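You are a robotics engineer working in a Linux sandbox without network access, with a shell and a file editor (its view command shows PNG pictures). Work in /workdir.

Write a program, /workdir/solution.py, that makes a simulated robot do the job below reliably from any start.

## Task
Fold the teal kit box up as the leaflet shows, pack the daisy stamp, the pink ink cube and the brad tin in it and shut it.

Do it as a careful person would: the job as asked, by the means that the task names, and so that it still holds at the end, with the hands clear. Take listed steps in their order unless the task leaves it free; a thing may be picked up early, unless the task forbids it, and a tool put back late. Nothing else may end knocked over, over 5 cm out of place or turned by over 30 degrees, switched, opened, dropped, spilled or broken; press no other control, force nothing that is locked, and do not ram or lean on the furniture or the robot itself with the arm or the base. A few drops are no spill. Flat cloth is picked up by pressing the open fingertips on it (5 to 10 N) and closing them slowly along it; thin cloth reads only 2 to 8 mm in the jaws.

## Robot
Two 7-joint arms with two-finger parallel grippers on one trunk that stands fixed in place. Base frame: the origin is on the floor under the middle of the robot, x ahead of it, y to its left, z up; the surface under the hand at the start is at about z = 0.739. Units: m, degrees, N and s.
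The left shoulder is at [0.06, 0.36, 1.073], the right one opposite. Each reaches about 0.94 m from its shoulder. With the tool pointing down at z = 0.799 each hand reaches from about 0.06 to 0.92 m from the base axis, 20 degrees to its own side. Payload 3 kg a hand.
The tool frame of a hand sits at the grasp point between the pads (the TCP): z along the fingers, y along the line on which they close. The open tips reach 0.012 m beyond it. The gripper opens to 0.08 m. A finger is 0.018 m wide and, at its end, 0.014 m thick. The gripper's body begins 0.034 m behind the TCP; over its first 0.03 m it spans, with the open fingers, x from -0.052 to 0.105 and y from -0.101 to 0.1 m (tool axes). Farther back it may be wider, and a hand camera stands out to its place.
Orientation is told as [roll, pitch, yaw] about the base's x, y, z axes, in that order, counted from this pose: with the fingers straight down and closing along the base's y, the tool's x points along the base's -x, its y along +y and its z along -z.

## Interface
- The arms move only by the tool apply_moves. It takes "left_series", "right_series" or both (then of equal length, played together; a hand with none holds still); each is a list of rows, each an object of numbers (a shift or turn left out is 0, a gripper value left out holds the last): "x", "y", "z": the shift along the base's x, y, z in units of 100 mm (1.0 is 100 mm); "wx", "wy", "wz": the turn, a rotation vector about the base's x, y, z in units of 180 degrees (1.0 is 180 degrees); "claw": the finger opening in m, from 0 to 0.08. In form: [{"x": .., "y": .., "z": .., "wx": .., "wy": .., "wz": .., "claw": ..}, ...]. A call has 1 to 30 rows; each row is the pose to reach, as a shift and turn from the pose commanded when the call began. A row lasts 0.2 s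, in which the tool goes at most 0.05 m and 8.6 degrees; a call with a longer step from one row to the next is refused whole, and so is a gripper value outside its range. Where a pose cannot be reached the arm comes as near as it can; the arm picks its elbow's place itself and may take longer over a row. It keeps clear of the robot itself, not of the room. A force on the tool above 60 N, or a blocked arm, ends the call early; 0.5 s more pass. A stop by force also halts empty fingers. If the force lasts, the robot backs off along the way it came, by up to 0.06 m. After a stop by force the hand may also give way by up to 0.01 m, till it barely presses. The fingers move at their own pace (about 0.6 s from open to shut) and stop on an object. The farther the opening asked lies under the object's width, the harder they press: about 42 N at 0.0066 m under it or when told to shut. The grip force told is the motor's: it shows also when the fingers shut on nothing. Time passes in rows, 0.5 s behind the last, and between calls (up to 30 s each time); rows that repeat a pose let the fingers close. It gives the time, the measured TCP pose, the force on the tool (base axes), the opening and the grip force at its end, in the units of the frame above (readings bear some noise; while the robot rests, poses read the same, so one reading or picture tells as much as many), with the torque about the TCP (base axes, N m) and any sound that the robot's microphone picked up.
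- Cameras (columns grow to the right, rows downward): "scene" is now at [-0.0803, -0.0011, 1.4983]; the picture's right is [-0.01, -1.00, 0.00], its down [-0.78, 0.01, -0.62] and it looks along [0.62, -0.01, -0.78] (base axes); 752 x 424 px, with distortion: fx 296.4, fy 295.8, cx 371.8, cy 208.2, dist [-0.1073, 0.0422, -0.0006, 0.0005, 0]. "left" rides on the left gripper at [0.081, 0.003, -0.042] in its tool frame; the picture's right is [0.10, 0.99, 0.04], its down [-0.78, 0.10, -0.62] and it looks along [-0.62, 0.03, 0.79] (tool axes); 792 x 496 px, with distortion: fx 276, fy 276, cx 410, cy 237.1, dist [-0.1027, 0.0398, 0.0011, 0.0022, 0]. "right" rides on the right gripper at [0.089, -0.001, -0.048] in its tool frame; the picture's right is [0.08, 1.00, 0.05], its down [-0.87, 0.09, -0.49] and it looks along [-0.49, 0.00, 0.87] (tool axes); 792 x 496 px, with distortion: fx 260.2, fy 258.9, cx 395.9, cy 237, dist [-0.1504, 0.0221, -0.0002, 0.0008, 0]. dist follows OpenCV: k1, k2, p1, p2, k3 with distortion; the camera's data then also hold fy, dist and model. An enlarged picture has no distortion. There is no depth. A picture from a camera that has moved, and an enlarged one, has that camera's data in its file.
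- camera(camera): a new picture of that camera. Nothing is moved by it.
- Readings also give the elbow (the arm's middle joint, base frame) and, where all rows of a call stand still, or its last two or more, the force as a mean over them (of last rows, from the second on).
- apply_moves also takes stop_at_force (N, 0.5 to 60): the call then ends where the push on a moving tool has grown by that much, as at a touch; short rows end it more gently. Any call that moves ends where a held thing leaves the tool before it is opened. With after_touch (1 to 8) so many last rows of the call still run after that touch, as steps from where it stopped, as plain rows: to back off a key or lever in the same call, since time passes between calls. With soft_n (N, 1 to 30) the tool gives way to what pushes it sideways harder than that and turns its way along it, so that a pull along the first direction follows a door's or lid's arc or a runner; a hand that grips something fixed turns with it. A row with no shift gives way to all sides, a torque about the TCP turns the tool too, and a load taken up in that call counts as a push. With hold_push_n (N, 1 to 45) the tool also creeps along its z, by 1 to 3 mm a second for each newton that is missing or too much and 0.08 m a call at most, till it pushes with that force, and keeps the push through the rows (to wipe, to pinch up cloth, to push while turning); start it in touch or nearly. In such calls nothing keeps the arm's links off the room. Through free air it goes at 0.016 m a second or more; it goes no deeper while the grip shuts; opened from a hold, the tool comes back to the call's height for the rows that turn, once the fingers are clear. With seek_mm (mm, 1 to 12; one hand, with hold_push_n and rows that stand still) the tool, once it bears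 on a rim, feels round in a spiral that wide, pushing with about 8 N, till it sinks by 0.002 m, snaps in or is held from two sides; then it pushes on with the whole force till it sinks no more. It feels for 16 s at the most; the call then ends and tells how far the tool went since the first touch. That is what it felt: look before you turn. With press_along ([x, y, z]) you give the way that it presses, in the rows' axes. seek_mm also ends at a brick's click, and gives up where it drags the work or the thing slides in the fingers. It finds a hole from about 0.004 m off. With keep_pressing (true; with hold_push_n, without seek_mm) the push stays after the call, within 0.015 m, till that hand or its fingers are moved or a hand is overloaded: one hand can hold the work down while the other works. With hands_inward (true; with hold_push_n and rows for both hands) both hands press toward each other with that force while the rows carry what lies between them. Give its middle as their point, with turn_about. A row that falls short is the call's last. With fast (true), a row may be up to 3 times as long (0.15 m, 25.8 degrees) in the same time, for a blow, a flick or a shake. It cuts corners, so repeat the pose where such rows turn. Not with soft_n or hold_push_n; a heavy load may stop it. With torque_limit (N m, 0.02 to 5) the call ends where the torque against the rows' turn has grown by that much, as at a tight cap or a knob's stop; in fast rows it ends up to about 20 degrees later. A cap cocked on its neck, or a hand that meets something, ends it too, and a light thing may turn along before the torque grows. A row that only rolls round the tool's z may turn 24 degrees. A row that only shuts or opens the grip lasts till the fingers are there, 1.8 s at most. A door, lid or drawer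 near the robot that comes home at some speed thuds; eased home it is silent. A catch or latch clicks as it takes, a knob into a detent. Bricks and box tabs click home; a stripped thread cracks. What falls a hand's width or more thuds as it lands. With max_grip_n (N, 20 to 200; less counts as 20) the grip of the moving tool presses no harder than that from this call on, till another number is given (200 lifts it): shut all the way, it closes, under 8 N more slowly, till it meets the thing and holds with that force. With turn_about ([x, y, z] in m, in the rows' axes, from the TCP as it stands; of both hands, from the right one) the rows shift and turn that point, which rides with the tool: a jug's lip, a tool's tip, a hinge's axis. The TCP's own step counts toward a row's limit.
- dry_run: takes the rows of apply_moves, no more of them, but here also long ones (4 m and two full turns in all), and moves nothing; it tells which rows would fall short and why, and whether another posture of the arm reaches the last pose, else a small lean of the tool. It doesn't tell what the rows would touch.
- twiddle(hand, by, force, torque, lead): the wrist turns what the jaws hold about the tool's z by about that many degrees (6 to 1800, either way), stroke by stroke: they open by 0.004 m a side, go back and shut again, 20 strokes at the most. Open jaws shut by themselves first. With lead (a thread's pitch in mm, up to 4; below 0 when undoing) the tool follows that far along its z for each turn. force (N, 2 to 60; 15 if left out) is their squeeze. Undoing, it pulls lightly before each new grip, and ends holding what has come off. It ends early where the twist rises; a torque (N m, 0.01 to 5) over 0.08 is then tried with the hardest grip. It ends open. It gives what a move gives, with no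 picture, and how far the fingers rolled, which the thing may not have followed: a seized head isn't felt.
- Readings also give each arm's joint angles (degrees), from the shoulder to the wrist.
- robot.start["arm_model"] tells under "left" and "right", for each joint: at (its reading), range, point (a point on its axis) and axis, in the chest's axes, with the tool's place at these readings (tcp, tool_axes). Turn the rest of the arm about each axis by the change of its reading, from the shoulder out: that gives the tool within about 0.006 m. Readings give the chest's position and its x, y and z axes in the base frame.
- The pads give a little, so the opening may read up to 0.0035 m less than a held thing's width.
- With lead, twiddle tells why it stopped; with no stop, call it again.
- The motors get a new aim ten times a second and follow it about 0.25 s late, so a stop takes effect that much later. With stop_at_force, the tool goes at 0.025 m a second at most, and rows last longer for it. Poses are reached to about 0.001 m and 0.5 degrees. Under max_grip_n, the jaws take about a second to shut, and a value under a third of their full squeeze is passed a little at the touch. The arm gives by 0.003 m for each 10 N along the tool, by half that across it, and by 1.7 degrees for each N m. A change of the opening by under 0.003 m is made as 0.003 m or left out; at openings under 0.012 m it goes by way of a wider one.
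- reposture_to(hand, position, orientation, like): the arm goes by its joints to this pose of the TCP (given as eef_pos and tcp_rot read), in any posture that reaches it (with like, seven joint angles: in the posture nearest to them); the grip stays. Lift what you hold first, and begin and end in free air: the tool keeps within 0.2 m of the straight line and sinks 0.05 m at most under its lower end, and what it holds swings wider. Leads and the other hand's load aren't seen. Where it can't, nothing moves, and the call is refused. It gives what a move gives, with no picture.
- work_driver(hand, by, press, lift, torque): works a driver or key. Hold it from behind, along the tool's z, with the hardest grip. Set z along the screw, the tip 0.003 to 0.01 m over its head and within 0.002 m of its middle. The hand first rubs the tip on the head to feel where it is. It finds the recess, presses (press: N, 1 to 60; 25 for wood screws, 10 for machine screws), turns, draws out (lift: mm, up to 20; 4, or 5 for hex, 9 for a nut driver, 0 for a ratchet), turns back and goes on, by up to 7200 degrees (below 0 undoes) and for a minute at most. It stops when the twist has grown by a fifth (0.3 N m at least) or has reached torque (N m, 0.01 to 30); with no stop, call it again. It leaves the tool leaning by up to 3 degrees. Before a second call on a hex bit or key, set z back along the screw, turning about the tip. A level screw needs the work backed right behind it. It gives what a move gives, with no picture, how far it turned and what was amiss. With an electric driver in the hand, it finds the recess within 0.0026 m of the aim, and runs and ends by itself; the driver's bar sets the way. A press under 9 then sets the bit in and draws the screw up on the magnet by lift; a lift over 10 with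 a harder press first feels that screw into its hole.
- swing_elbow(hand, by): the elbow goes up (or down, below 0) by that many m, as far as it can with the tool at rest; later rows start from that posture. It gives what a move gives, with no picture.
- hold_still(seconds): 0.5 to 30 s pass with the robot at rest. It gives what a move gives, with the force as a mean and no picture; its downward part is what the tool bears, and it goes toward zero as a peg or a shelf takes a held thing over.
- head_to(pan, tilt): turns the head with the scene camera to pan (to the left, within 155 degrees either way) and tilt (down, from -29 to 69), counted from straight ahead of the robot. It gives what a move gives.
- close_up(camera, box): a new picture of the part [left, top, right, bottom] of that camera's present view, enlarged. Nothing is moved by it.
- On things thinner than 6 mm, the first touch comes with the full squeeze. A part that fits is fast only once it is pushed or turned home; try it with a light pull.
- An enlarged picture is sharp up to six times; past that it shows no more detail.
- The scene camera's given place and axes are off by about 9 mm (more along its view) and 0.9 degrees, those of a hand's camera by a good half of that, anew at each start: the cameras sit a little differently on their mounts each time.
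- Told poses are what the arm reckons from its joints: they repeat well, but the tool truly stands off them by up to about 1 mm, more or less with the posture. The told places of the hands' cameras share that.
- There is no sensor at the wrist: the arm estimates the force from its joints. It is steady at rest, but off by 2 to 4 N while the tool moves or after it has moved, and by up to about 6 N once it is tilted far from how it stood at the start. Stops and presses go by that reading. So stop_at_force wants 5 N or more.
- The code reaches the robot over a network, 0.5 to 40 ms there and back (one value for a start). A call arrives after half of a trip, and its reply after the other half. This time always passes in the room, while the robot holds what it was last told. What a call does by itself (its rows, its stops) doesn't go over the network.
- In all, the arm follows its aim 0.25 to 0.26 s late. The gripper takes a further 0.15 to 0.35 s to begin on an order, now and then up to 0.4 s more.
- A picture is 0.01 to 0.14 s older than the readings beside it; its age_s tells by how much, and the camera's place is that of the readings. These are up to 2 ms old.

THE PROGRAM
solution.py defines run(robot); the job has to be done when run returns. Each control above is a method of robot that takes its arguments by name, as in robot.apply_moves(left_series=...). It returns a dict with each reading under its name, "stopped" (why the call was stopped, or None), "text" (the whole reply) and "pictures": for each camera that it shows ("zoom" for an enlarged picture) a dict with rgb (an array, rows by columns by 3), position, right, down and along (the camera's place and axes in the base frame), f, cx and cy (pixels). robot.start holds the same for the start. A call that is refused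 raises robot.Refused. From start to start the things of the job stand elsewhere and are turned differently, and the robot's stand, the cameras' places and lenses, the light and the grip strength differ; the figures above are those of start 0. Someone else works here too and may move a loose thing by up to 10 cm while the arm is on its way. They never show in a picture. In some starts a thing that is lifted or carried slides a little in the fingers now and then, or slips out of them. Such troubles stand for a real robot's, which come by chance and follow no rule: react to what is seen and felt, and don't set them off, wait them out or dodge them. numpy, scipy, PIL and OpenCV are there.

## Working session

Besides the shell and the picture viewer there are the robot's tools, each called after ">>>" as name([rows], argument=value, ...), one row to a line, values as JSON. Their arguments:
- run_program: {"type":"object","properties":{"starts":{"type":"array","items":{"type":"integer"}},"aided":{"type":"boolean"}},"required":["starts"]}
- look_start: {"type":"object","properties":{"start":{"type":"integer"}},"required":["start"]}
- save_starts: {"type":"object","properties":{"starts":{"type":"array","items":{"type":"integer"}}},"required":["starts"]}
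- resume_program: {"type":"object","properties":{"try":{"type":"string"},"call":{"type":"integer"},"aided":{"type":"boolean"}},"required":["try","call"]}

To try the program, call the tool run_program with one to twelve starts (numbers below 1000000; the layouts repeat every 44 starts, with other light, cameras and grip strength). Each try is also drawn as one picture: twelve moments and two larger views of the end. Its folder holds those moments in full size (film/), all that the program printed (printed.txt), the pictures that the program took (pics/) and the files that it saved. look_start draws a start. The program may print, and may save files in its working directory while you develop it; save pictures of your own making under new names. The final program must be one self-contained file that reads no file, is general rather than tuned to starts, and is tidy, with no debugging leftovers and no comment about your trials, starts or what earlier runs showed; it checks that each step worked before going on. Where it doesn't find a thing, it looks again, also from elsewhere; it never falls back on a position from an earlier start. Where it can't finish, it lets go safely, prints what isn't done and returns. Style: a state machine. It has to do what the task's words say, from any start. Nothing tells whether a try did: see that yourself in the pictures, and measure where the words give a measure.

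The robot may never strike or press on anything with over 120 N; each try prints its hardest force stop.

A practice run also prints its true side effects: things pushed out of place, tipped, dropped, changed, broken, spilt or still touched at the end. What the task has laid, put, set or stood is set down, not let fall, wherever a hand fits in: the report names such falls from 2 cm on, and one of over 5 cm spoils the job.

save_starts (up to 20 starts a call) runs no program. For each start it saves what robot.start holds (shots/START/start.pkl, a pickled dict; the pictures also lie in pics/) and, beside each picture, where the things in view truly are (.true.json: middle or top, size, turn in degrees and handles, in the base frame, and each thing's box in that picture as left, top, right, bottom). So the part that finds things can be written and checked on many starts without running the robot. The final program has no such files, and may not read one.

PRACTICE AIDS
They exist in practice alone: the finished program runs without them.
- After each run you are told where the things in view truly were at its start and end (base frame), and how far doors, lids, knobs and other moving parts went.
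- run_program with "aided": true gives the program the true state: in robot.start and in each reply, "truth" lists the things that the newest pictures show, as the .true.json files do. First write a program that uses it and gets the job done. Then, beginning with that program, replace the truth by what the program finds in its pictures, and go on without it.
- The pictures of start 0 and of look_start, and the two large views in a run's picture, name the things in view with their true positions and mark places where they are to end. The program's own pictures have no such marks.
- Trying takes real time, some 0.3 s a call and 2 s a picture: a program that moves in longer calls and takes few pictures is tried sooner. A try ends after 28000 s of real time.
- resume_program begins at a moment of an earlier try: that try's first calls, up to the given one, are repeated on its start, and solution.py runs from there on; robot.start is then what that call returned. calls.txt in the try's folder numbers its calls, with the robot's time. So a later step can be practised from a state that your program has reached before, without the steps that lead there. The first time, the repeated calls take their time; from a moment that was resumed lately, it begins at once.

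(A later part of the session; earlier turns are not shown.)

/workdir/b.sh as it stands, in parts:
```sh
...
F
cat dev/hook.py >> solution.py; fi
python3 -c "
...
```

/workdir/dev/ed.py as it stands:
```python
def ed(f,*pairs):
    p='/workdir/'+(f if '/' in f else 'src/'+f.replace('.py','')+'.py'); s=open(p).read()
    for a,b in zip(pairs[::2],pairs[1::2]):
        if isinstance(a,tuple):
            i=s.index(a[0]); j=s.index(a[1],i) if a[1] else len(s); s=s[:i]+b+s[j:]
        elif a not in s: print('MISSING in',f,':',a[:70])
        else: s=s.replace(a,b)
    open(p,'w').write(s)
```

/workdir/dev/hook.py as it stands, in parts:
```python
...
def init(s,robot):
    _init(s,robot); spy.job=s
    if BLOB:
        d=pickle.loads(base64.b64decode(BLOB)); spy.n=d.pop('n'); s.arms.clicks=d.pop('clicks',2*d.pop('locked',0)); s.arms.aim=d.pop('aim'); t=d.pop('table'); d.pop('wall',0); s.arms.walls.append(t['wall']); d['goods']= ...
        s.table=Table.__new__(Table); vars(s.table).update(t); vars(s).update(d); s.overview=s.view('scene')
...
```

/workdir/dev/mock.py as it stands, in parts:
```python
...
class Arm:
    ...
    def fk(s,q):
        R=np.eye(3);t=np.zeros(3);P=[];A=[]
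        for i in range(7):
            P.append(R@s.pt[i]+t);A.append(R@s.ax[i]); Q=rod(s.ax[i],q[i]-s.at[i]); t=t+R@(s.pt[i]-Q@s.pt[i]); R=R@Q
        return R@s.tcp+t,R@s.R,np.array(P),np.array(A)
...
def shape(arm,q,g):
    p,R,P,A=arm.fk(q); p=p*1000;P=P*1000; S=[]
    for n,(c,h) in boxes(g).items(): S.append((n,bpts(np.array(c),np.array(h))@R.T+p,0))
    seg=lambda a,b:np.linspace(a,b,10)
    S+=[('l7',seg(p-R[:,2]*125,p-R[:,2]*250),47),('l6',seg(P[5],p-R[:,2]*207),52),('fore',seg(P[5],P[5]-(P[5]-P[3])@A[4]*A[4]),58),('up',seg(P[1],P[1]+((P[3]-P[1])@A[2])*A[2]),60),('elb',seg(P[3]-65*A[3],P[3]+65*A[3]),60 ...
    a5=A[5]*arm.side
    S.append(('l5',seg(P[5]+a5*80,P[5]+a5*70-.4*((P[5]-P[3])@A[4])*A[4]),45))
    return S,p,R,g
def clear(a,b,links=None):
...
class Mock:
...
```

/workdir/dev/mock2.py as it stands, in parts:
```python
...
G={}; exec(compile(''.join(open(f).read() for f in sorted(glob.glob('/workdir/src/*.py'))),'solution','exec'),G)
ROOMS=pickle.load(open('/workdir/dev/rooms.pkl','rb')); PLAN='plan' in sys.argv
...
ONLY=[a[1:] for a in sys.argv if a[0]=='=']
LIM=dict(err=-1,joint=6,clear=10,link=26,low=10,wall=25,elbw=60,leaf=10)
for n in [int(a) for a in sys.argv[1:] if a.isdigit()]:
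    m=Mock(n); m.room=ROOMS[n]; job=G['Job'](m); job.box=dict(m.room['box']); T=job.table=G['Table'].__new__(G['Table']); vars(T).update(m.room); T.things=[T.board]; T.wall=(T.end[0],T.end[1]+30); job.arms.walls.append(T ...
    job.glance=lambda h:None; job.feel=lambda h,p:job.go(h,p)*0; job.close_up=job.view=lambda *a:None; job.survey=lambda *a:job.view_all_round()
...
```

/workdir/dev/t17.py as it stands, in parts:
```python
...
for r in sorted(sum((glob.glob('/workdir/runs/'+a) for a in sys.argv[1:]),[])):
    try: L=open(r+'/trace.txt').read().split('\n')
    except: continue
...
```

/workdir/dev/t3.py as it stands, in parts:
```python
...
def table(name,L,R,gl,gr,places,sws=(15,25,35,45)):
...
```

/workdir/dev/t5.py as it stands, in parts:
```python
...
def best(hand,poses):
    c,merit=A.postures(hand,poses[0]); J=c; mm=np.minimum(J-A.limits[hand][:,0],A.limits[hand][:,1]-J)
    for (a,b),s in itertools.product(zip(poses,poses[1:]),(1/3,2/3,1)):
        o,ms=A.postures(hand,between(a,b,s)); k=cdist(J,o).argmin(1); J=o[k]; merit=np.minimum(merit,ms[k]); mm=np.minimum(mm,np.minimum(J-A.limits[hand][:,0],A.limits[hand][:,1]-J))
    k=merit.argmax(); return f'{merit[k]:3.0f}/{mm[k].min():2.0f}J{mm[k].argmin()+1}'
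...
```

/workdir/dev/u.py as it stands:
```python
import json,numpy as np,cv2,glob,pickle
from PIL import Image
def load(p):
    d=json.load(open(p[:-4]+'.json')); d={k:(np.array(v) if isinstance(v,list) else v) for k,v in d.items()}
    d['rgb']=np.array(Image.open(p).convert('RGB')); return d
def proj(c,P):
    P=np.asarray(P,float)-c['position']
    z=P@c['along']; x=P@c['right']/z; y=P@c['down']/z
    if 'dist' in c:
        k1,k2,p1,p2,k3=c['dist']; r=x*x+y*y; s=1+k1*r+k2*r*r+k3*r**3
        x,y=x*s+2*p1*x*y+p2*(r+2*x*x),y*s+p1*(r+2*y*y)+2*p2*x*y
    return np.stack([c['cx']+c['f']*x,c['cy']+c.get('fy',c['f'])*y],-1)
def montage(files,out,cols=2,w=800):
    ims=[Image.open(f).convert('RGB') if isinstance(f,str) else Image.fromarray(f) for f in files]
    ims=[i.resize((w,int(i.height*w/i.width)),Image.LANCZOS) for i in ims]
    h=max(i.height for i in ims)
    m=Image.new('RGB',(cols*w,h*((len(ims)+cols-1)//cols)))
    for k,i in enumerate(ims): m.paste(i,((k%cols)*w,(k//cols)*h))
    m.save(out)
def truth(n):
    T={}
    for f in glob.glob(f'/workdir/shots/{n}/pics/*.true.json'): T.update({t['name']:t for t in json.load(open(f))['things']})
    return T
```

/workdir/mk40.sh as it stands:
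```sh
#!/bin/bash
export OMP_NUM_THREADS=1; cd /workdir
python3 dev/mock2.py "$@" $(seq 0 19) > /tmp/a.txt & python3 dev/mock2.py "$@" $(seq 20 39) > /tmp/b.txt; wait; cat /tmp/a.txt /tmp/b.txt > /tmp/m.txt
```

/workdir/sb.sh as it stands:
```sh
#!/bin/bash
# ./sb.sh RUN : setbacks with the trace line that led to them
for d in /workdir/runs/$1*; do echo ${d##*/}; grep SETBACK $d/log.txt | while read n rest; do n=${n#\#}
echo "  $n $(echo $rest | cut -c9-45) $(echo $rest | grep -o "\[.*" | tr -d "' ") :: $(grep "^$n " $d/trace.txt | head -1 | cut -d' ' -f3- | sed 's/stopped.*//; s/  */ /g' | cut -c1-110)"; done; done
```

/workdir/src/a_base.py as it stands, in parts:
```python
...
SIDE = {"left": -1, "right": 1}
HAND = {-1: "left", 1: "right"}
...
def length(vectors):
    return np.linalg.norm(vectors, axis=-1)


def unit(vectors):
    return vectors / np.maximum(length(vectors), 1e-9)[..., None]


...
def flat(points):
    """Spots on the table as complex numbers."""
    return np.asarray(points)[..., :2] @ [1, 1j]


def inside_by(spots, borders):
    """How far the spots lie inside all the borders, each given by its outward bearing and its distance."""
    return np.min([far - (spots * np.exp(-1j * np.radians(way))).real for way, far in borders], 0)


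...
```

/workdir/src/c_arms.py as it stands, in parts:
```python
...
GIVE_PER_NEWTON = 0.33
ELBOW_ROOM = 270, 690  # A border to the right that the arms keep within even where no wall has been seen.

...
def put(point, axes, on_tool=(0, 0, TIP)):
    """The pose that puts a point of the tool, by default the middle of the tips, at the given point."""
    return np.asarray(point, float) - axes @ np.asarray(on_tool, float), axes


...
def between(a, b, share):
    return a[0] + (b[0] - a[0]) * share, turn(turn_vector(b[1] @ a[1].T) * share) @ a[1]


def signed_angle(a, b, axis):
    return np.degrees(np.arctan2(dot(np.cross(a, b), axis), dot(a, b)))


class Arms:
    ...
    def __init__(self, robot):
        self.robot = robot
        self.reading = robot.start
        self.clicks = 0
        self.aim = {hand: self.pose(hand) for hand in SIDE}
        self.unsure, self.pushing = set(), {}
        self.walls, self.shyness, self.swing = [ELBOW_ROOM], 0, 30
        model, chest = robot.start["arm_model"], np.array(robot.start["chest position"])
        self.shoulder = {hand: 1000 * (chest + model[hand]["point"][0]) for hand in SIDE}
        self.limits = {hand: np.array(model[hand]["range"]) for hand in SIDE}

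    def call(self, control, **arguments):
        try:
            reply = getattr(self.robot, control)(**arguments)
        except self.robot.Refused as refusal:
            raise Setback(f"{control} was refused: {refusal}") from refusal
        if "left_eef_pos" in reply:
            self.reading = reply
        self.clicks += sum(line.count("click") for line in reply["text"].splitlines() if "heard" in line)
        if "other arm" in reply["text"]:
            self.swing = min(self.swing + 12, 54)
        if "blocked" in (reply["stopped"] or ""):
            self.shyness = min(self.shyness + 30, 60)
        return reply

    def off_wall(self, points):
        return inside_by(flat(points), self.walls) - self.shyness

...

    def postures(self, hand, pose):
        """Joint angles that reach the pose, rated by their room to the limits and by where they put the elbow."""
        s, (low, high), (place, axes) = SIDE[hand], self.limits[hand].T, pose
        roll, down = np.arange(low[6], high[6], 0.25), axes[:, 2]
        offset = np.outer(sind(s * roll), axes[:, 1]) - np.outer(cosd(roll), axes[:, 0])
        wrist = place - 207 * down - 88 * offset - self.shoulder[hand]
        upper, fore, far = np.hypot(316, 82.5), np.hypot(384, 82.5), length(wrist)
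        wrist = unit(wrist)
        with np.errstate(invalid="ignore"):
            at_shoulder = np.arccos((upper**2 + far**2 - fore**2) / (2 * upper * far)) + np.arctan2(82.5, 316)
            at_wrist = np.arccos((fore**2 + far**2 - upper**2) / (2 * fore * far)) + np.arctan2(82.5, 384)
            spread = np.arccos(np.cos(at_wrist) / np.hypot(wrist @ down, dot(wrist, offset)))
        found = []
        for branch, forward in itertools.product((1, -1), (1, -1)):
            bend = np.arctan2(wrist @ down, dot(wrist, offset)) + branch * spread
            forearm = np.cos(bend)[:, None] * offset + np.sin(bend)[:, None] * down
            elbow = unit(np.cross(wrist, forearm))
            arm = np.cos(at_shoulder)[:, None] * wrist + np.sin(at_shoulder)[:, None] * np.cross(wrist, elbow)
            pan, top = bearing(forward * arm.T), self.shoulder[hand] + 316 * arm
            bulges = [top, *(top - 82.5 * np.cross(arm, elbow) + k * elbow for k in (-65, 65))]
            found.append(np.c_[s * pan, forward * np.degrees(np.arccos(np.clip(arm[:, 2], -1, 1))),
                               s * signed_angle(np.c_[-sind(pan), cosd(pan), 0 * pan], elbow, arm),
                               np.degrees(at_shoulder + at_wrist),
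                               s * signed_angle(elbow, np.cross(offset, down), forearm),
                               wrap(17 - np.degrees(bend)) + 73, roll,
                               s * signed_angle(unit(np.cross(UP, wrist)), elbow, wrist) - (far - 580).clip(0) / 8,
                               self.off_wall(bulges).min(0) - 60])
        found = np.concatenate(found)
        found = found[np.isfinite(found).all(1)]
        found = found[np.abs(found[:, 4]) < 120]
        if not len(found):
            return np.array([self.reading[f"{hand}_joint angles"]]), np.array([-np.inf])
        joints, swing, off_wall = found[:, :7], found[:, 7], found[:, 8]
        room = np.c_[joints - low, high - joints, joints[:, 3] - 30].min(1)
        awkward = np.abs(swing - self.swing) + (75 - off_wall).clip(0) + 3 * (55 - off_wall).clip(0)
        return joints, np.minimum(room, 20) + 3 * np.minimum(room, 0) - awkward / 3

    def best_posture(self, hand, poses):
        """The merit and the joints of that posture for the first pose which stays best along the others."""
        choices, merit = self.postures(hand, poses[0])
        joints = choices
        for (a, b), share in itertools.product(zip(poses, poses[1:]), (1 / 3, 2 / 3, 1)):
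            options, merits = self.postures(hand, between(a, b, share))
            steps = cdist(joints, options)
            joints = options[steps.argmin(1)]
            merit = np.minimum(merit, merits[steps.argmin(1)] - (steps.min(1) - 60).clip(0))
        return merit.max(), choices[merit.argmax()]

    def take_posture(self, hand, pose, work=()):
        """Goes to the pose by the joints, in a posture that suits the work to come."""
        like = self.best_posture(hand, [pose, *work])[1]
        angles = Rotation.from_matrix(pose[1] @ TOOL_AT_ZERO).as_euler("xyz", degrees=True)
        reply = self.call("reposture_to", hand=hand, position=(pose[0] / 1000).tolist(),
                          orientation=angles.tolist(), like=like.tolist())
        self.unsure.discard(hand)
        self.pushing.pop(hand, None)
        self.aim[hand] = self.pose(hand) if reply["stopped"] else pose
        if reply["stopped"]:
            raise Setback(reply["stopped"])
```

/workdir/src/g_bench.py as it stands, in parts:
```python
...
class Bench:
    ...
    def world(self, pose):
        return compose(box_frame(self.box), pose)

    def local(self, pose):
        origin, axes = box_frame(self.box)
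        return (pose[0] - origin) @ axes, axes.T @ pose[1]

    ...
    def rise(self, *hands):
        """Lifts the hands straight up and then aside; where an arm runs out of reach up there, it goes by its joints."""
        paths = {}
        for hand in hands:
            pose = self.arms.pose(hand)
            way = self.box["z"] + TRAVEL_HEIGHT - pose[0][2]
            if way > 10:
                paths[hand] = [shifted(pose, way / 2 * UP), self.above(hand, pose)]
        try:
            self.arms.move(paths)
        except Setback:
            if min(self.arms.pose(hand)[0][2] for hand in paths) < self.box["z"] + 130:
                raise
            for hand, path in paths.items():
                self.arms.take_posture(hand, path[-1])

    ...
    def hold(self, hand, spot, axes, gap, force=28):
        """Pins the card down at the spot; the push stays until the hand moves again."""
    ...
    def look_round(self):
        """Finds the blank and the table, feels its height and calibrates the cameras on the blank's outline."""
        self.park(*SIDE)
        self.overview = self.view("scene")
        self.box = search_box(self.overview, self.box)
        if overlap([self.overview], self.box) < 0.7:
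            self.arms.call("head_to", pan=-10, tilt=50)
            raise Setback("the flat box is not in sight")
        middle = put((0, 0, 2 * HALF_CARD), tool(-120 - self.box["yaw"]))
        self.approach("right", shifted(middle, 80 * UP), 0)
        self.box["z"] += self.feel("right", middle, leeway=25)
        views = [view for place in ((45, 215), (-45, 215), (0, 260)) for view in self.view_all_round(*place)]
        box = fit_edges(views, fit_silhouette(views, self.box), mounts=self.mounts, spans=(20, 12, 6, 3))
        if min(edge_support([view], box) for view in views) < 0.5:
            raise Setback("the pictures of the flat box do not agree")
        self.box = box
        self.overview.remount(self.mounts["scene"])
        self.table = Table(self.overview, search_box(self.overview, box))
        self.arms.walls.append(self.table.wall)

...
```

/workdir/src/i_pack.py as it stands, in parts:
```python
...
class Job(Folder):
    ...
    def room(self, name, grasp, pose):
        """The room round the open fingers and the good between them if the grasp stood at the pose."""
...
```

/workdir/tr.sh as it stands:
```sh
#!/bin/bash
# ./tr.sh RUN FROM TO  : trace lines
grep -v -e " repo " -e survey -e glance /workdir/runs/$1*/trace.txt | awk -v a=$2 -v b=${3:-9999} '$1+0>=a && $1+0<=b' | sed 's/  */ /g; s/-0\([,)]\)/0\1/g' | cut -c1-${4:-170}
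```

```bash
cd /workdir && for s in 9 23; do echo == $s; d=runs/053_start$s; if [ $s = 9 ]; then R="124,143p;156,166p"; else R="121,140p;153,166p;180,190p"; fi; awk -v s=$s '{n=$1+0} (s==9&&((n>=124&&n<=143)||(n>=156&&n<=166)))||(s==23&&((n>=121&&n<=140)||(n>=153&&n<=166)))' $d/joints.txt | sed 's/\.[0-9]*//g' | cut -c1-140; done; sed -n 1195,1210p solution.py
```

```text
== 9
124 [-44, 8, 78, 136, -12, 42, 27] [-123, 29, 110, 144, -35, 52, -77] [-46, 9, 80, 136, -14, 42, 28]
125 [-10, 32, 45, 128, -42, 35, 52] [-123, 29, 110, 144, -35, 52, -77] 
126 [-10, 33, 45, 128, -42, 34, 52] [-123, 29, 110, 144, -35, 52, -77] 
128 [-1, 41, 35, 124, -51, 29, 58] [-123, 29, 110, 144, -35, 52, -77] 
129 [-1, 42, 34, 124, -51, 29, 58] [-123, 29, 110, 144, -35, 52, -77] 
130 [-13, 31, 46, 130, -42, 34, 50] [-123, 29, 110, 144, -35, 52, -77] 
131 [-12, 31, 46, 130, -42, 34, 50] [67, -23, -50, 158, -17, 32, -41] [69, -24, -52, 158, -19, 33, -39]
132 [-12, 31, 46, 130, -42, 34, 50] [87, 17, -49, 149, 62, 21, -93] 
133 [-12, 31, 46, 130, -42, 34, 50] [76, 32, -35, 142, 87, 22, -113] 
134 [-12, 31, 46, 130, -42, 34, 50] [76, 32, -35, 142, 87, 23, -113] 
135 [-12, 31, 46, 130, -42, 34, 50] [76, 32, -35, 142, 87, 23, -113] 
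137 [-1, 41, 35, 124, -51, 29, 58] [76, 32, -35, 142, 87, 23, -113] 
138 [-0, 42, 35, 123, -52, 30, 59] [76, 32, -35, 142, 87, 22, -113] 
139 [-11, 42, 44, 127, -45, 23, 51] [76, 32, -35, 142, 87, 22, -113] 
140 [-3, 39, 36, 125, -50, 29, 57] [76, 32, -35, 142, 87, 22, -113] 
141 [-20, 54, 49, 125, -65, 29, -29] [76, 32, -35, 142, 87, 22, -113] 
142 [-17, 52, 53, 123, -61, 32, -26] [76, 32, -35, 142, 87, 22, -113] 
143 [-17, 52, 53, 123, -61, 32, -26] [76, 32, -35, 142, 87, 22, -113] 
156 [-46, 40, 87, 131, -49, 58, 58] [-124, 28, 110, 144, -34, 51, -78] [-46, 43, 88, 130, -52, 60, 59]
157 [-21, 49, 62, 123, -62, 49, 68] [-124, 28, 110, 144, -34, 51, -78] 
158 [-21, 49, 62, 123, -62, 49, 68] [-124, 28, 110, 144, -34, 51, -78] 
160 [-14, 56, 53, 120, -70, 45, 71] [-124, 28, 110, 144, -34, 51, -78] 
161 [-14, 56, 52, 119, -70, 44, 71] [-123, 28, 110, 144, -34, 51, -78] 
162 [-24, 47, 62, 125, -62, 48, 66] [-123, 28, 110, 144, -34, 51, -78] 
163 [-24, 47, 62, 125, -62, 48, 66] [55, -24, -41, 160, -13, 33, -50] [56, -24, -43, 160, -14, 33, -49]
164 [-24, 47, 62, 125, -62, 48, 66] [75, 11, -40, 154, 55, 16, -94] 
165 [-24, 47, 62, 125, -62, 48, 66] [65, 27, -27, 145, 86, 18, -119] 
166 [-24, 47, 62, 125, -62, 48, 66] [37, 24, -1, 145, 76, 7, -116] 
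== 23
121 [-28, 15, 75, 130, -20, 47, 70] [-122, 26, 104, 138, -32, 53, -85] [-30, 17, 77, 130, -23, 47, 72]
122 [1, 36, 48, 121, -43, 40, 88] [-122, 26, 104, 138, -32, 53, -85] 
123 [1, 36, 48, 122, -43, 40, 88] [-122, 26, 104, 138, -32, 53, -85] 
125 [8, 44, 38, 118, -50, 34, 92] [-122, 26, 104, 138, -32, 53, -85] 
126 [8, 44, 38, 118, -51, 34, 92] [-122, 26, 104, 138, -32, 53, -85] 
127 [-1, 33, 48, 126, -43, 38, 87] [-122, 26, 104, 138, -32, 53, -85] 
128 [-1, 33, 48, 126, -42, 38, 87] [33, -18, -28, 154, 2, 42, -94] [34, -18, -30, 154, 1, 42, -94]
129 [-1, 33, 48, 126, -42, 38, 87] [44, 6, -26, 153, 34, 22, -113] 
130 [-1, 33, 48, 126, -42, 38, 87] [9, 20, 9, 150, 40, 10, -120] 
131 [-1, 33, 48, 126, -42, 38, 87] [4, 21, 13, 150, 34, 8, -116] 
132 [-1, 33, 48, 126, -42, 38, 87] [4, 21, 13, 150, 34, 8, -116] 
134 [7, 44, 39, 118, -50, 35, 92] [4, 21, 13, 150, 34, 8, -116] 
135 [9, 46, 39, 116, -50, 36, 92] [4, 21, 12, 150, 34, 8, -116] 
136 [4, 43, 41, 120, -53, 23, 93] [5, 21, 12, 150, 34, 8, -116] 
137 [6, 43, 40, 120, -50, 35, 92] [5, 21, 12, 150, 34, 8, -115] 
138 [-4, 52, 47, 121, -71, 27, 13] [5, 21, 12, 150, 34, 8, -115] 
139 [-1, 53, 51, 115, -65, 33, 10] [5, 21, 12, 150, 34, 8, -116] 
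140 [-1, 53, 51, 115, -65, 33, 10] [5, 21, 12, 150, 34, 8, -115] 
153 [-28, 45, 84, 122, -52, 64, 93] [-121, 26, 103, 137, -33, 54, -85] [-28, 49, 85, 121, -55, 67, 95]
154 [-8, 55, 64, 113, -63, 56, 100] [-121, 26, 103, 137, -33, 54, -85] 
155 [-8, 55, 64, 113, -63, 56, 100] [-121, 27, 103, 137, -33, 54, -85] 
157 [-3, 61, 56, 110, -70, 51, 103] [-121, 27, 103, 137, -33, 54, -85] 
158 [-3, 62, 56, 110, -70, 51, 103] [-121, 27, 103, 137, -33, 54, -85] 
159 [-11, 54, 65, 118, -64, 54, 100] [-121, 27, 103, 137, -33, 54, -85] 
160 [-11, 54, 65, 118, -64, 54, 100] [11, -14, -11, 152, 9, 44, -106] [12, -14, -11, 152, 10, 44, -107]
161 [-11, 54, 65, 118, -64, 54, 100] [18, 5, -6, 153, 28, 23, -115] 
162 [-11, 54, 65, 118, -64, 54, 100] [2, 20, 10, 149, 34, 11, -122] 
163 [-11, 54, 65, 118, -64, 54, 100] [-3, 21, 15, 150, 25, 9, -115] 
164 [-11, 54, 65, 118, -64, 54, 100] [-3, 21, 15, 150, 25, 9, -115] 
166 [-11, 54, 65, 118, -64, 54, 100] [-3, 21, 15, 150, 25, 9, -115] 
        self.approach(hand, back(width + 8, 75), 0, [back(width, 0), tip(width, 8), pushing(top), tip(45, 75)])
        self.glance(hand)
        hinge = hinge + UP * self.feel(hand, back(width + 8, 0))
        self.go(hand, back(width + (8 if sideways else 30), 75))
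        self.hold(HAND[-SIDE[hand]], *holder)
        self.box["lid"] = 0
        self.glance(hand)
        if self.box[name] < 22:
            self.catch_edge(hand, lambda off, height: back(width + off, height))
            self.go(hand, [lifting(min(angle, 60), 8.5) for angle in (2, 4, 7, *range(10, 86, 5))])
            self.go(hand, [lifting(48, 6), lifting(36, 2), lifting(28, -4), back(width + 10, 16)])
        self.go(hand, [tip(width + 10, 16), tip(width + 10, rounding + 6), tip(width + 10, rounding + 4)])
        self.go(hand, [tip(width + 5, rounding + 3.5), *map(pushing, np.linspace(18, top, 22))])
        self.arms.wait(8)
        self.go(hand, [*map(pushing, np.linspace(top, 0.45 * top, 10)), tip(45, 75)])
        self.box[name] = 0.6 * top
```

```bash
cd /workdir && export OMP_NUM_THREADS=1; python3 dev/mock2.py =side 9 23; sed -n 1,200p dev/mock.py | grep -n "def shape" -A32 | cut -c1-220
```

```text
9 (430,-105,-105) (385,-60,-175) (385,-60,-135) (355,-75,-110) (475,-75,-180) 
   raise the left side: joint 1 rJ1 raise_sid:1215>slide_bla:1059
   raise the left side: link 16 l6/l5 raise_sid:1216>crease:1209
   raise the right side: link 14 l7/l5 raise_sid:1216>crease:1207
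23 (445,-225,-80) (505,-255,-180)r747 (460,-255,-140) (370,-135,-110) (460,-165,-180) 
   raise the left side: joint 5 rJ4 raise_sid:1215>slide_bla:1056>approach:892
   raise the left side: link -13 l6/l5 raise_sid:1216>crease:1209
   raise the right side: link -8 l6/l5 raise_sid:1216>crease:1203>catch_edg:1160
31:def shape(arm,q,g):
32-    p,R,P,A=arm.fk(q); p=p*1000;P=P*1000; S=[]
33-    for n,(c,h) in boxes(g).items(): S.append((n,bpts(np.array(c),np.array(h))@R.T+p,0))
34-    seg=lambda a,b:np.linspace(a,b,10)
35-    S+=[('l7',seg(p-R[:,2]*125,p-R[:,2]*250),47),('l6',seg(P[5],p-R[:,2]*207),52),('fore',seg(P[5],P[5]-(P[5]-P[3])@A[4]*A[4]),58),('up',seg(P[1],P[1]+((P[3]-P[1])@A[2])*A[2]),60),('elb',seg(P[3]-65*A[3],P[3]+65*A[3])
36-    a5=A[5]*arm.side
37-    S.append(('l5',seg(P[5]+a5*80,P[5]+a5*70-.4*((P[5]-P[3])@A[4])*A[4]),45))
38-    return S,p,R,g
39-def clear(a,b,links=None):
40-    best=(1e9,'')
41-    for (S,_,_,_),(T,p,R,g),fl in ((a,b,0),(b,a,1)):
42-        for n,pts,r in S:
43-            if links is not None and bool(r)!=links: continue
44-            L=(pts-p)@R
45-            for m,(c,h) in boxes(g).items():
46-                d=np.abs(L-c)-h; d=(np.linalg.norm(np.maximum(d,0),axis=1)+np.minimum(d.max(1),0)).min()-r
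47-                best=min(best,(d,f'{m}/{n}' if fl else f'{n}/{m}'))
48-            if r and not fl:
49-                for m,qs,r2 in T:
50-                    if r2: best=min(best,(np.linalg.norm(pts[:,None]-qs,axis=2).min()-r-r2,f'{n}/{m}'))
51-    return best
52-exec(open('/workdir/dev/box.py').read())
53-def cardpts(A):
54-    G=fold(A); out={}
55-    for n,(_,_,_,o) in PANELS.items():
56-        o=np.array(o,float); p=np.concatenate([np.linspace(a,b,int(np.linalg.norm(a-b)/3)+2) for a,b in zip(o,np.roll(o,-1,0))])
57-        c=o.mean(0); p=np.concatenate([c+(p[::k]-c)*f for f,k in ((1,1),(.8,2),(.6,3),(.4,4),(.2,8))])
58-        out[n]=np.c_[p,0*p[:,0]]@G[n][0].T+G[n][1]
59-    return out
60-def cardclear(A,p,R,g,fingers=False):
61-    best=(1e9,'')
62-    for n,pts in cardpts(A).items():
63-        L=(pts-p)@R
```

```bash
cd /workdir && export OMP_NUM_THREADS=1; python3 -c "
import pickle
s=pickle.load(open('shots/0/start.pkl','rb'))
print(s['arm_model']['left']['range']); print(s['arm_model']['right']['range'])"; sed -i 's/link=26,/link=30,/' dev/mock2.py; time ./mk40.sh =side; grep -v "slide_bla" /tmp/m.txt | sed 's/raise_sid:1216>//; s/raise the //' | awk '/^[0-9]/{printf "\n%s %s",$1,$2; next}{printf " |%s %s %s %s %s",substr($1,1,1),$3,$4,$5,substr($6,8,12)}'
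```

```text
[[-164.0, 164.0], [-99.0, 99.0], [-164.0, 164.0], [6.0, 174.0], [-164.0, 164.0], [-33.0, 179.0], [-209.0, 119.0]]
[[-164.0, 164.0], [-99.0, 99.0], [-164.0, 164.0], [6.0, 174.0], [-164.0, 164.0], [-33.0, 179.0], [-209.0, 119.0]]

0 (445,-60,-100) |r link 23 l7/l5 1207
1 (460,-75,-100) |r link 23 l7/l5 1207
2 (460,-60,-95) |r link 26 l6/l5 1207
3 (430,-60,-100) |r link 18 l7/l5 1207
5 (490,-105,-85)
9 (430,-105,-105) |l link 16 l6/l5 1209 |r link 14 l7/l5 1207
11 (475,-105,-105)r742 |r link 27 l7/l5 1207
13 (490,-225,-80)
14 (460,-120,-105)r737 |r link 16 l7/l5 1207
15 (460,-105,-90)
16 (460,-90,-95)
17 (460,-45,-95) |l joint 5 lJ3 1206 |l link 28 l5/l6 1209
18 (475,-120,-90)p5 |r link 13 l6/l5 1203>catch_e
19 (445,-105,-85)
20 (460,-105,-105) |r link 18 l7/l5 1207
21 (445,-180,-80)c16 |l link -2 l6/l5 1209
22 (445,-255,-80) |l link -13 l6/l5 1209 |r link -16 l6/l5 1203>catch_e
23 (445,-225,-80) |l link -13 l6/l5 1209 |r link -8 l6/l5 1203>catch_e
24 (460,-30,-95) |r link 22 l7/l5 1207
26 (475,-120,-85)
28 (445,-195,-85) |l link -8 l6/l5 1209
29 (460,-135,-90) |r link 29 l6/l5 1203>catch_e
30 (513,-226,-78)r742 |r link 22 l6/l5 1204
33 (445,-180,-95) |l link -7 l6/l5 1209 |r link -4 l6/l5 1203>catch_e
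37 (445,-60,-100) |r link 21 l7/l5 1207
38 (490,-150,-80)
39 (460,-75,-100) |r link 24 l7/l5 1207
real	2m55.867s
user	5m25.639s
sys	0m19.852s
```

```bash
cd /workdir && export OMP_NUM_THREADS=1; sed -n 1,30p dev/mock.py | cut -c1-200; cat > dev/t20.py <<'F'
import sys; sys.path.insert(0,'/workdir/dev'); A=sys.argv[1:]; sys.argv=sys.argv[:1]
import mock as M, numpy as np, glob, re
m=M.Mock(0)
for d in sorted(sum((glob.glob(f'/workdir/runs/{a}*') for a in A),[])):
    tr={l.split()[0]:l for l in open(d+'/trace.txt') if l[0].isdigit() and '|' in l}; best={}; out=[]
    for l in open(d+'/joints.txt'):
        n=l.split()[0]; q=[np.radians(eval(x)) for x in re.findall(r'\[.*?\]',l)[:2]]
        p=[m.arm[h].fk(x)[0] for h,x in zip(('left','right'),q)]
        if np.linalg.norm(p[0]-p[1])>.34: continue
        c=M.clear(*[M.shape(m.arm[h],x,.04) for h,x in zip(('left','right'),q)],True)
        if 'other arm' in tr[n]: out.append(f'!{n}:{c[0]:.0f}{c[1]}')
        elif c[0]<45: k=tr[n].split()[1][:6]; best[k]=min(best.get(k,(99,)),(round(c[0]),c[1],n))
    print(d.split('/')[-1][2:].replace('_start',':'),*[f'{k}{v[0]}{v[1]}' for k,v in best.items()],*out[:4])
F
time python3 dev/t20.py 049 052 053
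```

```text
"""offline stand-in: follows rows by IK, reports clearances and joint margins"""
import sys,pickle,json,glob,os,runpy,numpy as np
from scipy.spatial.transform import Rotation as Rot
R0=np.diag([-1.,1,-1])
def rod(a,t):
    K=np.array([[0,-a[2],a[1]],[a[2],0,-a[0]],[-a[1],a[0],0]]); return np.eye(3)+np.sin(t)*K+(1-np.cos(t))*K@K
class Arm:
    def __init__(s,m,chest):
        s.at=np.radians(m['at']); s.rng=np.radians(m['range']); s.pt=np.array(m['point'])+chest; s.ax=np.array(m['axis']); s.ax/=np.linalg.norm(s.ax,axis=1)[:,None]
        s.tcp=np.array(m['tcp'])+chest; s.R=Rot.from_matrix(np.array(m['tool_axes']).T).as_matrix()
    def fk(s,q):
        R=np.eye(3);t=np.zeros(3);P=[];A=[]
        for i in range(7):
            P.append(R@s.pt[i]+t);A.append(R@s.ax[i]); Q=rod(s.ax[i],q[i]-s.at[i]); t=t+R@(s.pt[i]-Q@s.pt[i]); R=R@Q
        return R@s.tcp+t,R@s.R,np.array(P),np.array(A)
    def ik(s,q,p,R,n=12):
        q=q.copy(); mid=s.rng.mean(1); half=(s.rng[:,1]-s.rng[:,0])/2
        for i in range(n):
            p1,R1,P,A=s.fk(q); e=np.r_[p-p1,.3*Rot.from_matrix(R@R1.T).as_rotvec()]
            J=np.r_[np.cross(A,p1-P).T,.3*A.T]; Ji=J.T@np.linalg.inv(J@J.T+1e-4*np.eye(6))
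            u=(q-mid)/half; g=-.3*u**7; g[2]-=.02*q[2]
            d=Ji@e+((np.eye(7)-Ji@J)@g if i<n-4 else 0); q=np.clip(q+d*min(1,.4/np.abs(d).max()),s.rng[:,0],s.rng[:,1])
        return q,np.linalg.norm(e)*1000
def boxes(g):
    g=g*500
    return {'body':((0,0,-64),(19,101,30)),'cam':((92,0,-54),(15,14,17)),'blk':((-41,0,-56),(11,21,19)),'brk':((55,0,-78),(27,5,14)),
      'f1':((0,g+7,3),(8.75,7,9)),'f2':((0,-g-7,3),(8.75,7,9)),'g1':((0,g+13,-24),(10.5,13,10)),'g2':((0,-g-13,-24),(10.5,13,10))}
def bpts(c,h):
    ax=[np.linspace(-v,v,int(v/5)+2) for v in h]; G=np.stack(np.meshgrid(*ax),-1).reshape(-1,3)
    return G[(np.abs(np.abs(G)-h)<1e-6).sum(1)>=2]+c
9:0 slide_21l6/l5 crease27l6/l5 catch_44l6/l5 lock_f26body/l7 L(-56.38body/l7 R(1.3,44body/l7
9:14 slide_26l6/l5 crease30l6/l5 catch_28l6/l5 lock_f30body/l7
9:21 slide_17l7/l5 crease33body/l7 catch_37body/l7 turn_e43l6/l5 lock_f29body/l7
9:32 crease0l6/l5 lock_f29body/l7 R(44.911l6/l5 L(-54.10l7/l5 catch_9l6/l5 !352:8l7/l5
9:33 slide_20l6/l5 crease34l6/l5 catch_21l6/l5 lock_f28body/l7
9:37 slide_21l6/l5 crease30l6/l5 catch_30l6/l5 lock_f30body/l7
2:0 slide_22l6/l5 crease32l7/blk lock_f32body/l7 catch_35body/l7
2:12 crease37body/l7 catch_29l6/l5 turn_e45l6/l5 lock_f35body/l7
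2:19 slide_21l6/l5 L(-97.38l7/l5 crease32l7/blk lock_f34body/l7 catch_35body/l7
2:45 crease29l6/l5 catch_34body/l7 lock_f22l6/l5
2:48 crease28l6/l5 lock_f35body/l7 catch_34body/l7
2:5 crease32body/l7 lock_f35body/l7 catch_34body/l7
2:50 crease30l6/l5 lock_f34body/l7 catch_34body/l7
2:61 crease32l7/blk lock_f34body/l7 catch_37body/l7
2:64 slide_39l6/l5 crease29l6/l5 catch_20l6/l5 lock_f33body/l7
2:75 crease31l7/blk lock_f34body/l7 catch_35body/l7
3:0 slide_23l6/l5 crease31l7/blk lock_f34body/l7 catch_35body/l7
3:12 crease20l6/l5 turn_e43l6/l5 lock_f34body/l7 catch_31l6/l5
3:13 slide_18l7/l5 crease28body/l5 catch_17l6/l5 lock_f36body/l7
3:15 slide_20l6/l5 crease33l7/blk lock_f33body/l7 catch_36body/l7
3:16 slide_20l6/l5 crease32l7/blk R(147.42l7/body lock_f34body/l7 catch_35body/l7
3:18 crease29l6/l5 catch_28l6/l5 lock_f35body/l7
3:2 slide_42l6/l5 catch_35body/l7 crease31l5/l6 lock_f34body/l7
3:23 slide_20l6/l5 crease21body/l5 catch_9l6/l5 R(27.927l6/l5 R(25.944l6/l5 R(26.145l6/l5 !139:10l6/l5 !140:10l6/l5 !166:23body/l5 !167:23body/l5
3:3 catch_23l5/l6 crease29l5/l6 lock_f33body/l7
3:48 crease31l7/blk lock_f34body/l7 catch_36body/l7
3:8 slide_38l6/l5 crease32l7/blk lock_f35body/l7 catch_37body/l7
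3:9 slide_20l6/l5 crease21body/l5 catch_14l6/l5 R(28.041l6/l5 !142:13l6/l5 !143:13l6/l5 !167:23body/l5 !191:20body/l5
real	0m13.716s
user	0m13.277s
sys	0m0.101s
```

```bash
cd /workdir && export OMP_NUM_THREADS=1; cat > /tmp/e.py <<'F'
from ed import ed
ed('c_arms',
"        self.unsure, self.pushing = set(), {}\n", "        self.unsure, self.pushing, self.swept = set(), {}, {}\n",
("    def postures(self, hand, pose):", "        s, (low, high)"),
'''    def postures(self, hand, pose):
        """Joint angles that reach the pose, their merits, and for each the middles of the wrist's housings.

        A good posture has room to the joints' limits, to the wall and to where the other arm is going to work.
        """
''',
"        wrist = place - 207 * down - 88 * offset - self.shoulder[hand]\n        upper, fore, far = np.hypot(316, 82.5), np.hypot(384, 82.5), length(wrist)\n        wrist = unit(wrist)\n",
"        centre, hinge = place - 207 * down - 88 * offset, np.cross(offset, down)\n        upper, fore = np.hypot(316, 82.5), np.hypot(384, 82.5)\n        wrist, far = unit(centre - self.shoulder[hand]), length(centre - self.shoulder[hand])\n",
"s * signed_angle(elbow, np.cross(offset, down), forearm),", "s * signed_angle(elbow, hinge, forearm),",
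"self.off_wall(bulges).min(0) - 60])", "self.off_wall(bulges).min(0) - 60,\n                               centre, centre + 88 * offset, centre + 80 * s * hinge,\n                               centre + 70 * s * hinge - 150 * forearm])",
"np.array([-np.inf])\n", "np.array([-np.inf]), np.zeros((1, 4, 3))\n",
"joints, swing, off_wall = found[:, :7], found[:, 7], found[:, 8]", "joints, swing, off_wall, housings = found[:, :7], found[:, 7], found[:, 8], found[:, 9:].reshape(-1, 4, 3)",
"        return joints, np.minimum(room, 20) + 3 * np.minimum(room, 0) - awkward / 3\n",
"""        if HAND[-s] in self.swept:
            off_arm = cdist(housings.reshape(-1, 3), self.swept[HAND[-s]]).reshape(len(found), -1).min(1)
            awkward += 1.5 * (135 - off_arm).clip(0, 70)
        return joints, np.minimum(room, 20) + 3 * np.minimum(room, 0) - awkward / 3, housings
""",
("    def best_posture(self, hand, poses):", "        angles = Rotation"),
'''    def best_posture(self, hand, poses):
        """That posture for the first pose which stays best along the others: its merit, joints and wrist's way."""
        choices, merit, housings = self.postures(hand, poses[0])
        joints, ways = choices, [housings]
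        for (a, b), share in itertools.product(zip(poses, poses[1:]), (1 / 3, 2 / 3, 1)):
            options, merits, housings = self.postures(hand, between(a, b, share))
            steps = cdist(joints, options)
            joints = options[steps.argmin(1)]
            ways.append(housings[steps.argmin(1)])
            merit = np.minimum(merit, merits[steps.argmin(1)] - (steps.min(1) - 60).clip(0))
        return merit.max(), choices[merit.argmax()], np.concatenate(ways, 1)[merit.argmax()]

    def take_posture(self, hand, pose, work=()):
        """Goes to the pose by the joints, in a posture that suits the work to come."""
        _, like, self.swept[hand] = self.best_posture(hand, [pose, *work])
''')
ed('g_bench', "            pose = self.arms.pose(hand)\n            way =", "            self.arms.swept.pop(hand, None)\n            pose = self.arms.pose(hand)\n            way =")
F
cd dev && PYTHONPATH=. python3 /tmp/e.py && cd .. && cat > /tmp/t.py <<'F'
import sys; sys.path.insert(0,'/workdir/dev'); sys.argv=sys.argv[:1]
from mock2 import *
np.set_printoptions(suppress=True,precision=0,linewidth=200)
for n,pl in ((9,(431,-122,-105)),(23,(446,-225,-81))):
    m=Mock(n); m.room=ROOMS[n]; job=G['Job'](m); job.box=dict(m.room['box']); job.box.update(zip(G['PLACE'],pl)); a=job.arms
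    for h in ('left','right')[n==23:]:
        pose=job.world(G['put_corner']((25,0,10),G['tool'](0 if h=='right' else 180,10),-G['UP']))
        J,me,H=a.postures(h,pose); i=me.argmax()
        if n==9: p,R,P,A=m.arm[h].fk(np.radians(J[i])); print(h,H[i][[0,2,3]].ravel(),P[5]*1000,M.shape(m.arm[h],np.radians(J[i]),.04)[0][-1][1][[0,-1]].ravel())
    k=(J[:,1]>0)&(me>-30); J,me,H=J[k],me[k],H[k]; o=np.argsort(J[:,0]); last=[]
    for i in o:
        if not last or np.linalg.norm(J[last]-J[i],axis=1).min()>30: last.append(i); print(J[i],round(me[i]),job.local((H[i][0],np.eye(3)))[0][:2],job.local((H[i][2],np.eye(3)))[0][:2])
F
python3 /tmp/t.py
```

```text
left [ 417.  -29.  941.  338.  -43.  947.  341.   50. 1065.] [417. -29. 941.] [ 338.  -43.  947.  340.   52. 1068.]
right [ 411. -264.  940.  331. -259.  937.  332. -330. 1070.] [ 411. -264.  940.] [ 331. -259.  937.  331. -332. 1073.]
[-54.  66.  63. 143. -98.  45.  11.] -29 [143.  16.] [157. -62.]
[-38.  46.  50. 142. -87.  24.  12.] 18 [142.  18.] [159. -60.]
[-21.  35.  35. 143. -76.  10.   8.] 17 [143.  12.] [154. -67.]
[ -21.   56.   61.  131.   96.  -39. -154.] -29 [-20. -38.] [-55.  34.]
[ -10.   45.   48.  129.  112.  -26. -164.] 6 [-25. -25.] [-48.  52.]
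[ -6.  30.  21. 146. -59.   2.  -3.] 14 [144.  -5.] [140. -85.]
[  3.  28.  16. 149. -38.  -2. -20.] 13 [139. -31.] [ 111. -106.]
[  7.  27.  16. 151. -15.  -3. -39.] 13 [125. -55.] [  75. -118.]
[ 10.  26.  18. 152.   9.  -3. -58.] 13 [104. -74.] [  37. -117.]
[ 14.  26.  19. 150.  32.  -2. -76.] 13 [ 78. -86.] [   1. -104.]
[ 23.  26.  14. 147.  54.   1. -94.] 12 [ 52. -88.] [-27. -82.]
[  37.   36.  -20.  127. -120.  -23.   69.] -4 [88. 82.] [162.  54.]
[  40.   26.   -1.  144.   71.    7. -106.] 10 [ 34. -85.] [-42. -63.]
[  51.   40.  -36.  130. -104.  -31.   57.] -16 [105.  74.] [171.  30.]
[  61.   28.  -21.  143.   81.   15. -112.] 7 [ 26. -82.] [-47. -53.]
[  90.   39.  -49.  142.   92.   32. -113.] 0 [ 23. -81.] [-49. -49.]
[ 105.   55.  -62.  143.  100.   49. -111.] -6 [ 26. -82.] [-47. -53.]
[ 115.   74.  -69.  144.  108.   67. -107.] -13 [ 32. -84.] [-43. -61.]
[-60.  47.  57. 146. -75.  29. -38.] -28 [126. -54.] [  77. -117.]
[-47.  35.  46. 148. -59.  17. -47.] 19 [117. -64.] [  59. -119.]
[ -37.   55.   60.  127.  113.  -39. -209.] -30 [-18.  43.] [ 20. 113.]
[-34.  29.  36. 150. -40.  10. -61.] 16 [100. -77.] [  31. -116.]
[-24.  25.  30. 152. -18.   7. -77.] 14 [ 77. -86.] [   0. -104.]
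[-14.  23.  25. 153.   4.   7. -94.] 13 [ 52. -88.] [-27. -83.]
[  -2.   21.   18.  152.   26.    8. -110.] 12 [ 28. -83.] [-46. -56.]
[  13.   20.    6.  150.   44.   11. -123.] 11 [ 10. -74.] [-56. -30.]
[  32.   21.  -10.  148.   57.   16. -132.] 9 [ -1. -65.] [-59. -11.]
[  33.   40.  -32.  126. -120.  -35.   33.] -26 [130.  48.] [173. -19.]
[  51.   24.  -28.  146.   68.   23. -139.] 6 [ -8. -58.] [-59.   3.]
[  71.   32.  -47.  145.   78.   33. -144.] 2 [-12. -52.] [-59.  12.]
[  94.   58.  -68.  145.   94.   60. -146.] -8 [-14. -49.] [-58.  17.]
[ 102.   78.  -74.  145.  103.   79. -144.] -15 [-12. -52.] [-59.  12.]
```

```bash
cd /workdir && export OMP_NUM_THREADS=1; cat > /tmp/e.py <<'F'
from ed import ed
ed('c_arms',
"ELBOW_ROOM = 270, 690  # A border to the right that the arms keep within even where no wall has been seen.","ELBOW_ROOM = 270, 690  # The arms stay inside this border until the table's end has been seen.",
"self.walls, self.shyness, self.swing = [ELBOW_ROOM], 0, 30","self.wall, self.shyness, self.swing = ELBOW_ROOM, 0, 30",
"inside_by(flat(points), self.walls)","inside_by(flat(points), [self.wall])")
ed('g_bench',"self.arms.walls.append(self.table.wall)","self.arms.wall = self.table.wall")
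ed('dev/mock2.py', "job.arms.walls.append(T.wall)","job.arms.wall=T.wall","link=30","link=24")
ed('dev/t8.py', "job.arms.walls.append(T.wall)","job.arms.wall=T.wall")
ed('dev/hook.py', "s.arms.walls.append(t['wall'])", "s.arms.wall=t['wall']")
F
cd dev && PYTHONPATH=. python3 /tmp/e.py && cd .. && cat > ms.sh <<'F'
#!/bin/bash
# compact print of /tmp/m.txt
sed 's/raise the //; s/turn the //; s/fold the //; s/ the / /; s/left /L/; s/right /R/; s/ in:/:/; s/ [a-z]*:/&/' /tmp/m.txt | awk '/^[0-9]/{printf "\n%s",$1; next}{n=split($NF,a,">"); t=(n>1?a[2]:a[1]); $NF=t; printf " |%s",$0}'; echo
F
chmod +x ms.sh; time timeout 560 ./mk40.sh =side; ./ms.sh
```

```text
17 |Lside: joint 5 lJ3 crease:1216
21 |Lside: joint 5 rJ4 slide_bla:1071
real	3m20.533s
user	6m10.695s
sys	0m22.438s
```

```bash
cd /workdir && export OMP_NUM_THREADS=1; ./tr.sh 053_start16 158 170 150; timeout 570 ./mk40.sh =ears =front =wing =flap =shut; ./ms.sh
```

```text
159 crease:1199 L(-22.0,-0.8,93.1)F(0,0,0)g60 | 
160 crease:1199 L(-21.3,-0.7,18.8)F(0,1,-1)g60 | 
161 crease:1199 P L(-21.6,-0.2,16.0)F(-6,-6,29)g60 | 
162 crease:1201 hold L(-21.6,-0.1,16.0)F(-6,-6,29)g60 R(179.2,-0.3,87.5)F(2,-1,0)g0 | 
164 catch_:1159 R(156.5,-0.8,16.7)F(0,0,-1)g0 | 
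165 catch_:1160 R(148.0,-1.0,12.4)F(16,0,0)g0 | 
166 crease:1204 R(147.3,-0.6,14.6)F(1,-1,2)g0 | box(-4,0,0) stopped in row 4 (left hand): the force on the tool passed its limit at 60 N (the readings
167 R(147.0,-1.1,64.2)F(-1,0,0)g0 | box(-3,0,0) 
168 L(-26.3,0.7,65.5)F(1,1,-4)g60 | 
169 L(-80.4,-6.1,213.9)F(1,1,-2)g60 R(202.2,5.0,215.3)F(1,0,0)g0 | 

2 |flap: leaf 3 rbody crease:1216
3 |flap: leaf 8 rbody crease:1216
9 |Rears: joint 5 rJ4 approach:901
19 |Rears: joint 4 rJ4 approach:901 |lift front edge: joint 1 rJ1 drag_to:1107 |flap: leaf 2 rbody crease:1216
21 |Rears: joint 3 rJ4 approach:901 |flap: leaf 6 rbody crease:1216
22 |Rears: joint 5 rJ4 approach:901 |flap: leaf 2 rbody crease:1216
23 |Rears: joint 5 rJ4 approach:901 |flap: leaf 9 rbody crease:1216
28 |Rears: joint 4 rJ4 approach:901 |flap: leaf 5 rbody crease:1216
32 |flap: link 7 l6/l5 crease:1216
33 |Rears: joint 2 rJ4 approach:901
```

```bash
cd /workdir && export OMP_NUM_THREADS=1; cat > /tmp/e.py <<'F'
from ed import ed
ed('c_arms',
'''    def take_posture(self, hand, pose, work=()):
        """Goes to the pose by the joints, in a posture that suits the work to come."""
        _, like, self.swept[hand] = self.best_posture(hand, [pose, *work])
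''','''    def reserve(self, hand, poses):
        """Notes the room that the wrist needs for the poses, for the other arm to keep out of. Returns the joints."""
        _, joints, self.swept[hand] = self.best_posture(hand, poses)
        return joints

    def take_posture(self, hand, pose, work=()):
        """Goes to the pose by the joints, in a posture that suits the work to come."""
        like = self.reserve(hand, [pose, *work])
''')
ed('h_job',"        rounding = 0 if sideways else 4\n","        rounding, other = 0 if sideways else 4, HAND[-SIDE[hand]]\n        self.arms.reserve(other, [self.world(put(*holder[:2]))])\n",
"self.hold(HAND[-SIDE[hand]], *holder)","self.hold(other, *holder)")
F
cd dev && PYTHONPATH=. python3 /tmp/e.py && cd .. ; timeout 575 ./mk40.sh =side =wing =flap; ./ms.sh | sed 's/|flap: leaf[^|]*//' | grep '|'
```

```text
17 |Lside: joint 5 lJ3 crease:1222
21 |Lside: joint 5 rJ4 slide_bla:1076 
32 |flap: link 9 l6/l5 crease:1222
```

```bash
cd /workdir && export OMP_NUM_THREADS=1; python3 dev/mock2.py v =flap 32 | cut -c1-130 | head -22; ./sb.sh 049_start32
```

```text
view_all_:1001 r[ 660 -416  978][-63  31  65 111 -33  58 -73]
view_all_:1001 l[660  24 978][-11  42  53  89 -36  67 -40]
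view_all_:1002 l[660  24 978][-11  42  53  89 -36  67 -40] r[ 660 -416  978][-63  31  65 111 -33  58 -73]
view_all_:1005 l[660 134 978][-28  34  57 102 -33  61 -48] r[ 660 -526  978][-69  34  62 106 -35  60 -83]
353>crease:1211>approach:905 r[ 770 -277  952][-31  50  53  81 -41  69 -57]
353>crease:1211>approach:906 r[ 770 -222  824][-22  61  47  79 -48  59 -51]
fold_flap:1353>crease:1213 r[ 770 -222  750][-19  68  43  76 -51  55 -50]
fold_flap:1353>crease:1214 r[ 770 -222  824][-22  61  47  79 -48  59 -51]
e:1215>hold:975>approach:905 l[667 -81 952][ -2  53  52  77 -34  60 -44]
e:1215>hold:975>approach:906 l[ 667 -136  831][  9  68  46  65 -38  55 -43]
ap:1353>crease:1215>hold:976 l[ 667 -136  756][ 12  75  43  60 -40  51 -44]
ap:1353>crease:1215>hold:977 l[ 667 -136  756][ 12  75  43  60 -40  51 -44]
3>crease:1219>catch_edg:1174 r[ 769 -222  754][-20  67  43  76 -50  55 -50]
3>crease:1219>catch_edg:1175 r[ 755 -221  750][-21  66  43  81 -51  53 -48]
fold_flap:1353>crease:1220 r[ 741 -220  774][-20  68  46  73 -43  69 -55]
fold_flap:1353>crease:1221 r[ 772 -222  766][-20  67  44  76 -50  56 -50]
fold_flap:1353>crease:1222 r[ 774 -223  751][-15  73  44  62 -44  69 -57]
fold_flap:1353>crease:1223 r[ 719 -218  776][-22  65  47  79 -42  68 -53]
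fold_flap:1353>crease:1225 r[ 769 -222  822][-18  66  47  67 -42  73 -56]
view_all_:994>rise:928 l[667 -81 952][ -2  53  52  77 -34  60 -44] r[ 769 -277  952][-25  55  52  68 -37  83 -61]
view_all_:1001 l[579  64 978][-31  33  68 112 -36  59 -36]
view_all_:1001 r[ 579 -376  978][-85  27  86 129 -34  54 -67]
049_start32
  352 a pose was out of reach ['fold_flap:1 [fold_flap:1263,crease:1139,hold:931] ::  L(-48.7,205.2,131.4)F(-2,-1,0)g20 | ['left hand out of reach, approached as far as the arm can: row 3 (row 3:
  427 the daisy stamp slipped out of the fi [pack:1406,set_down:1394] ::  L(-52.1,1.7,80.8)F(0,-2,-1)g0 | 
```

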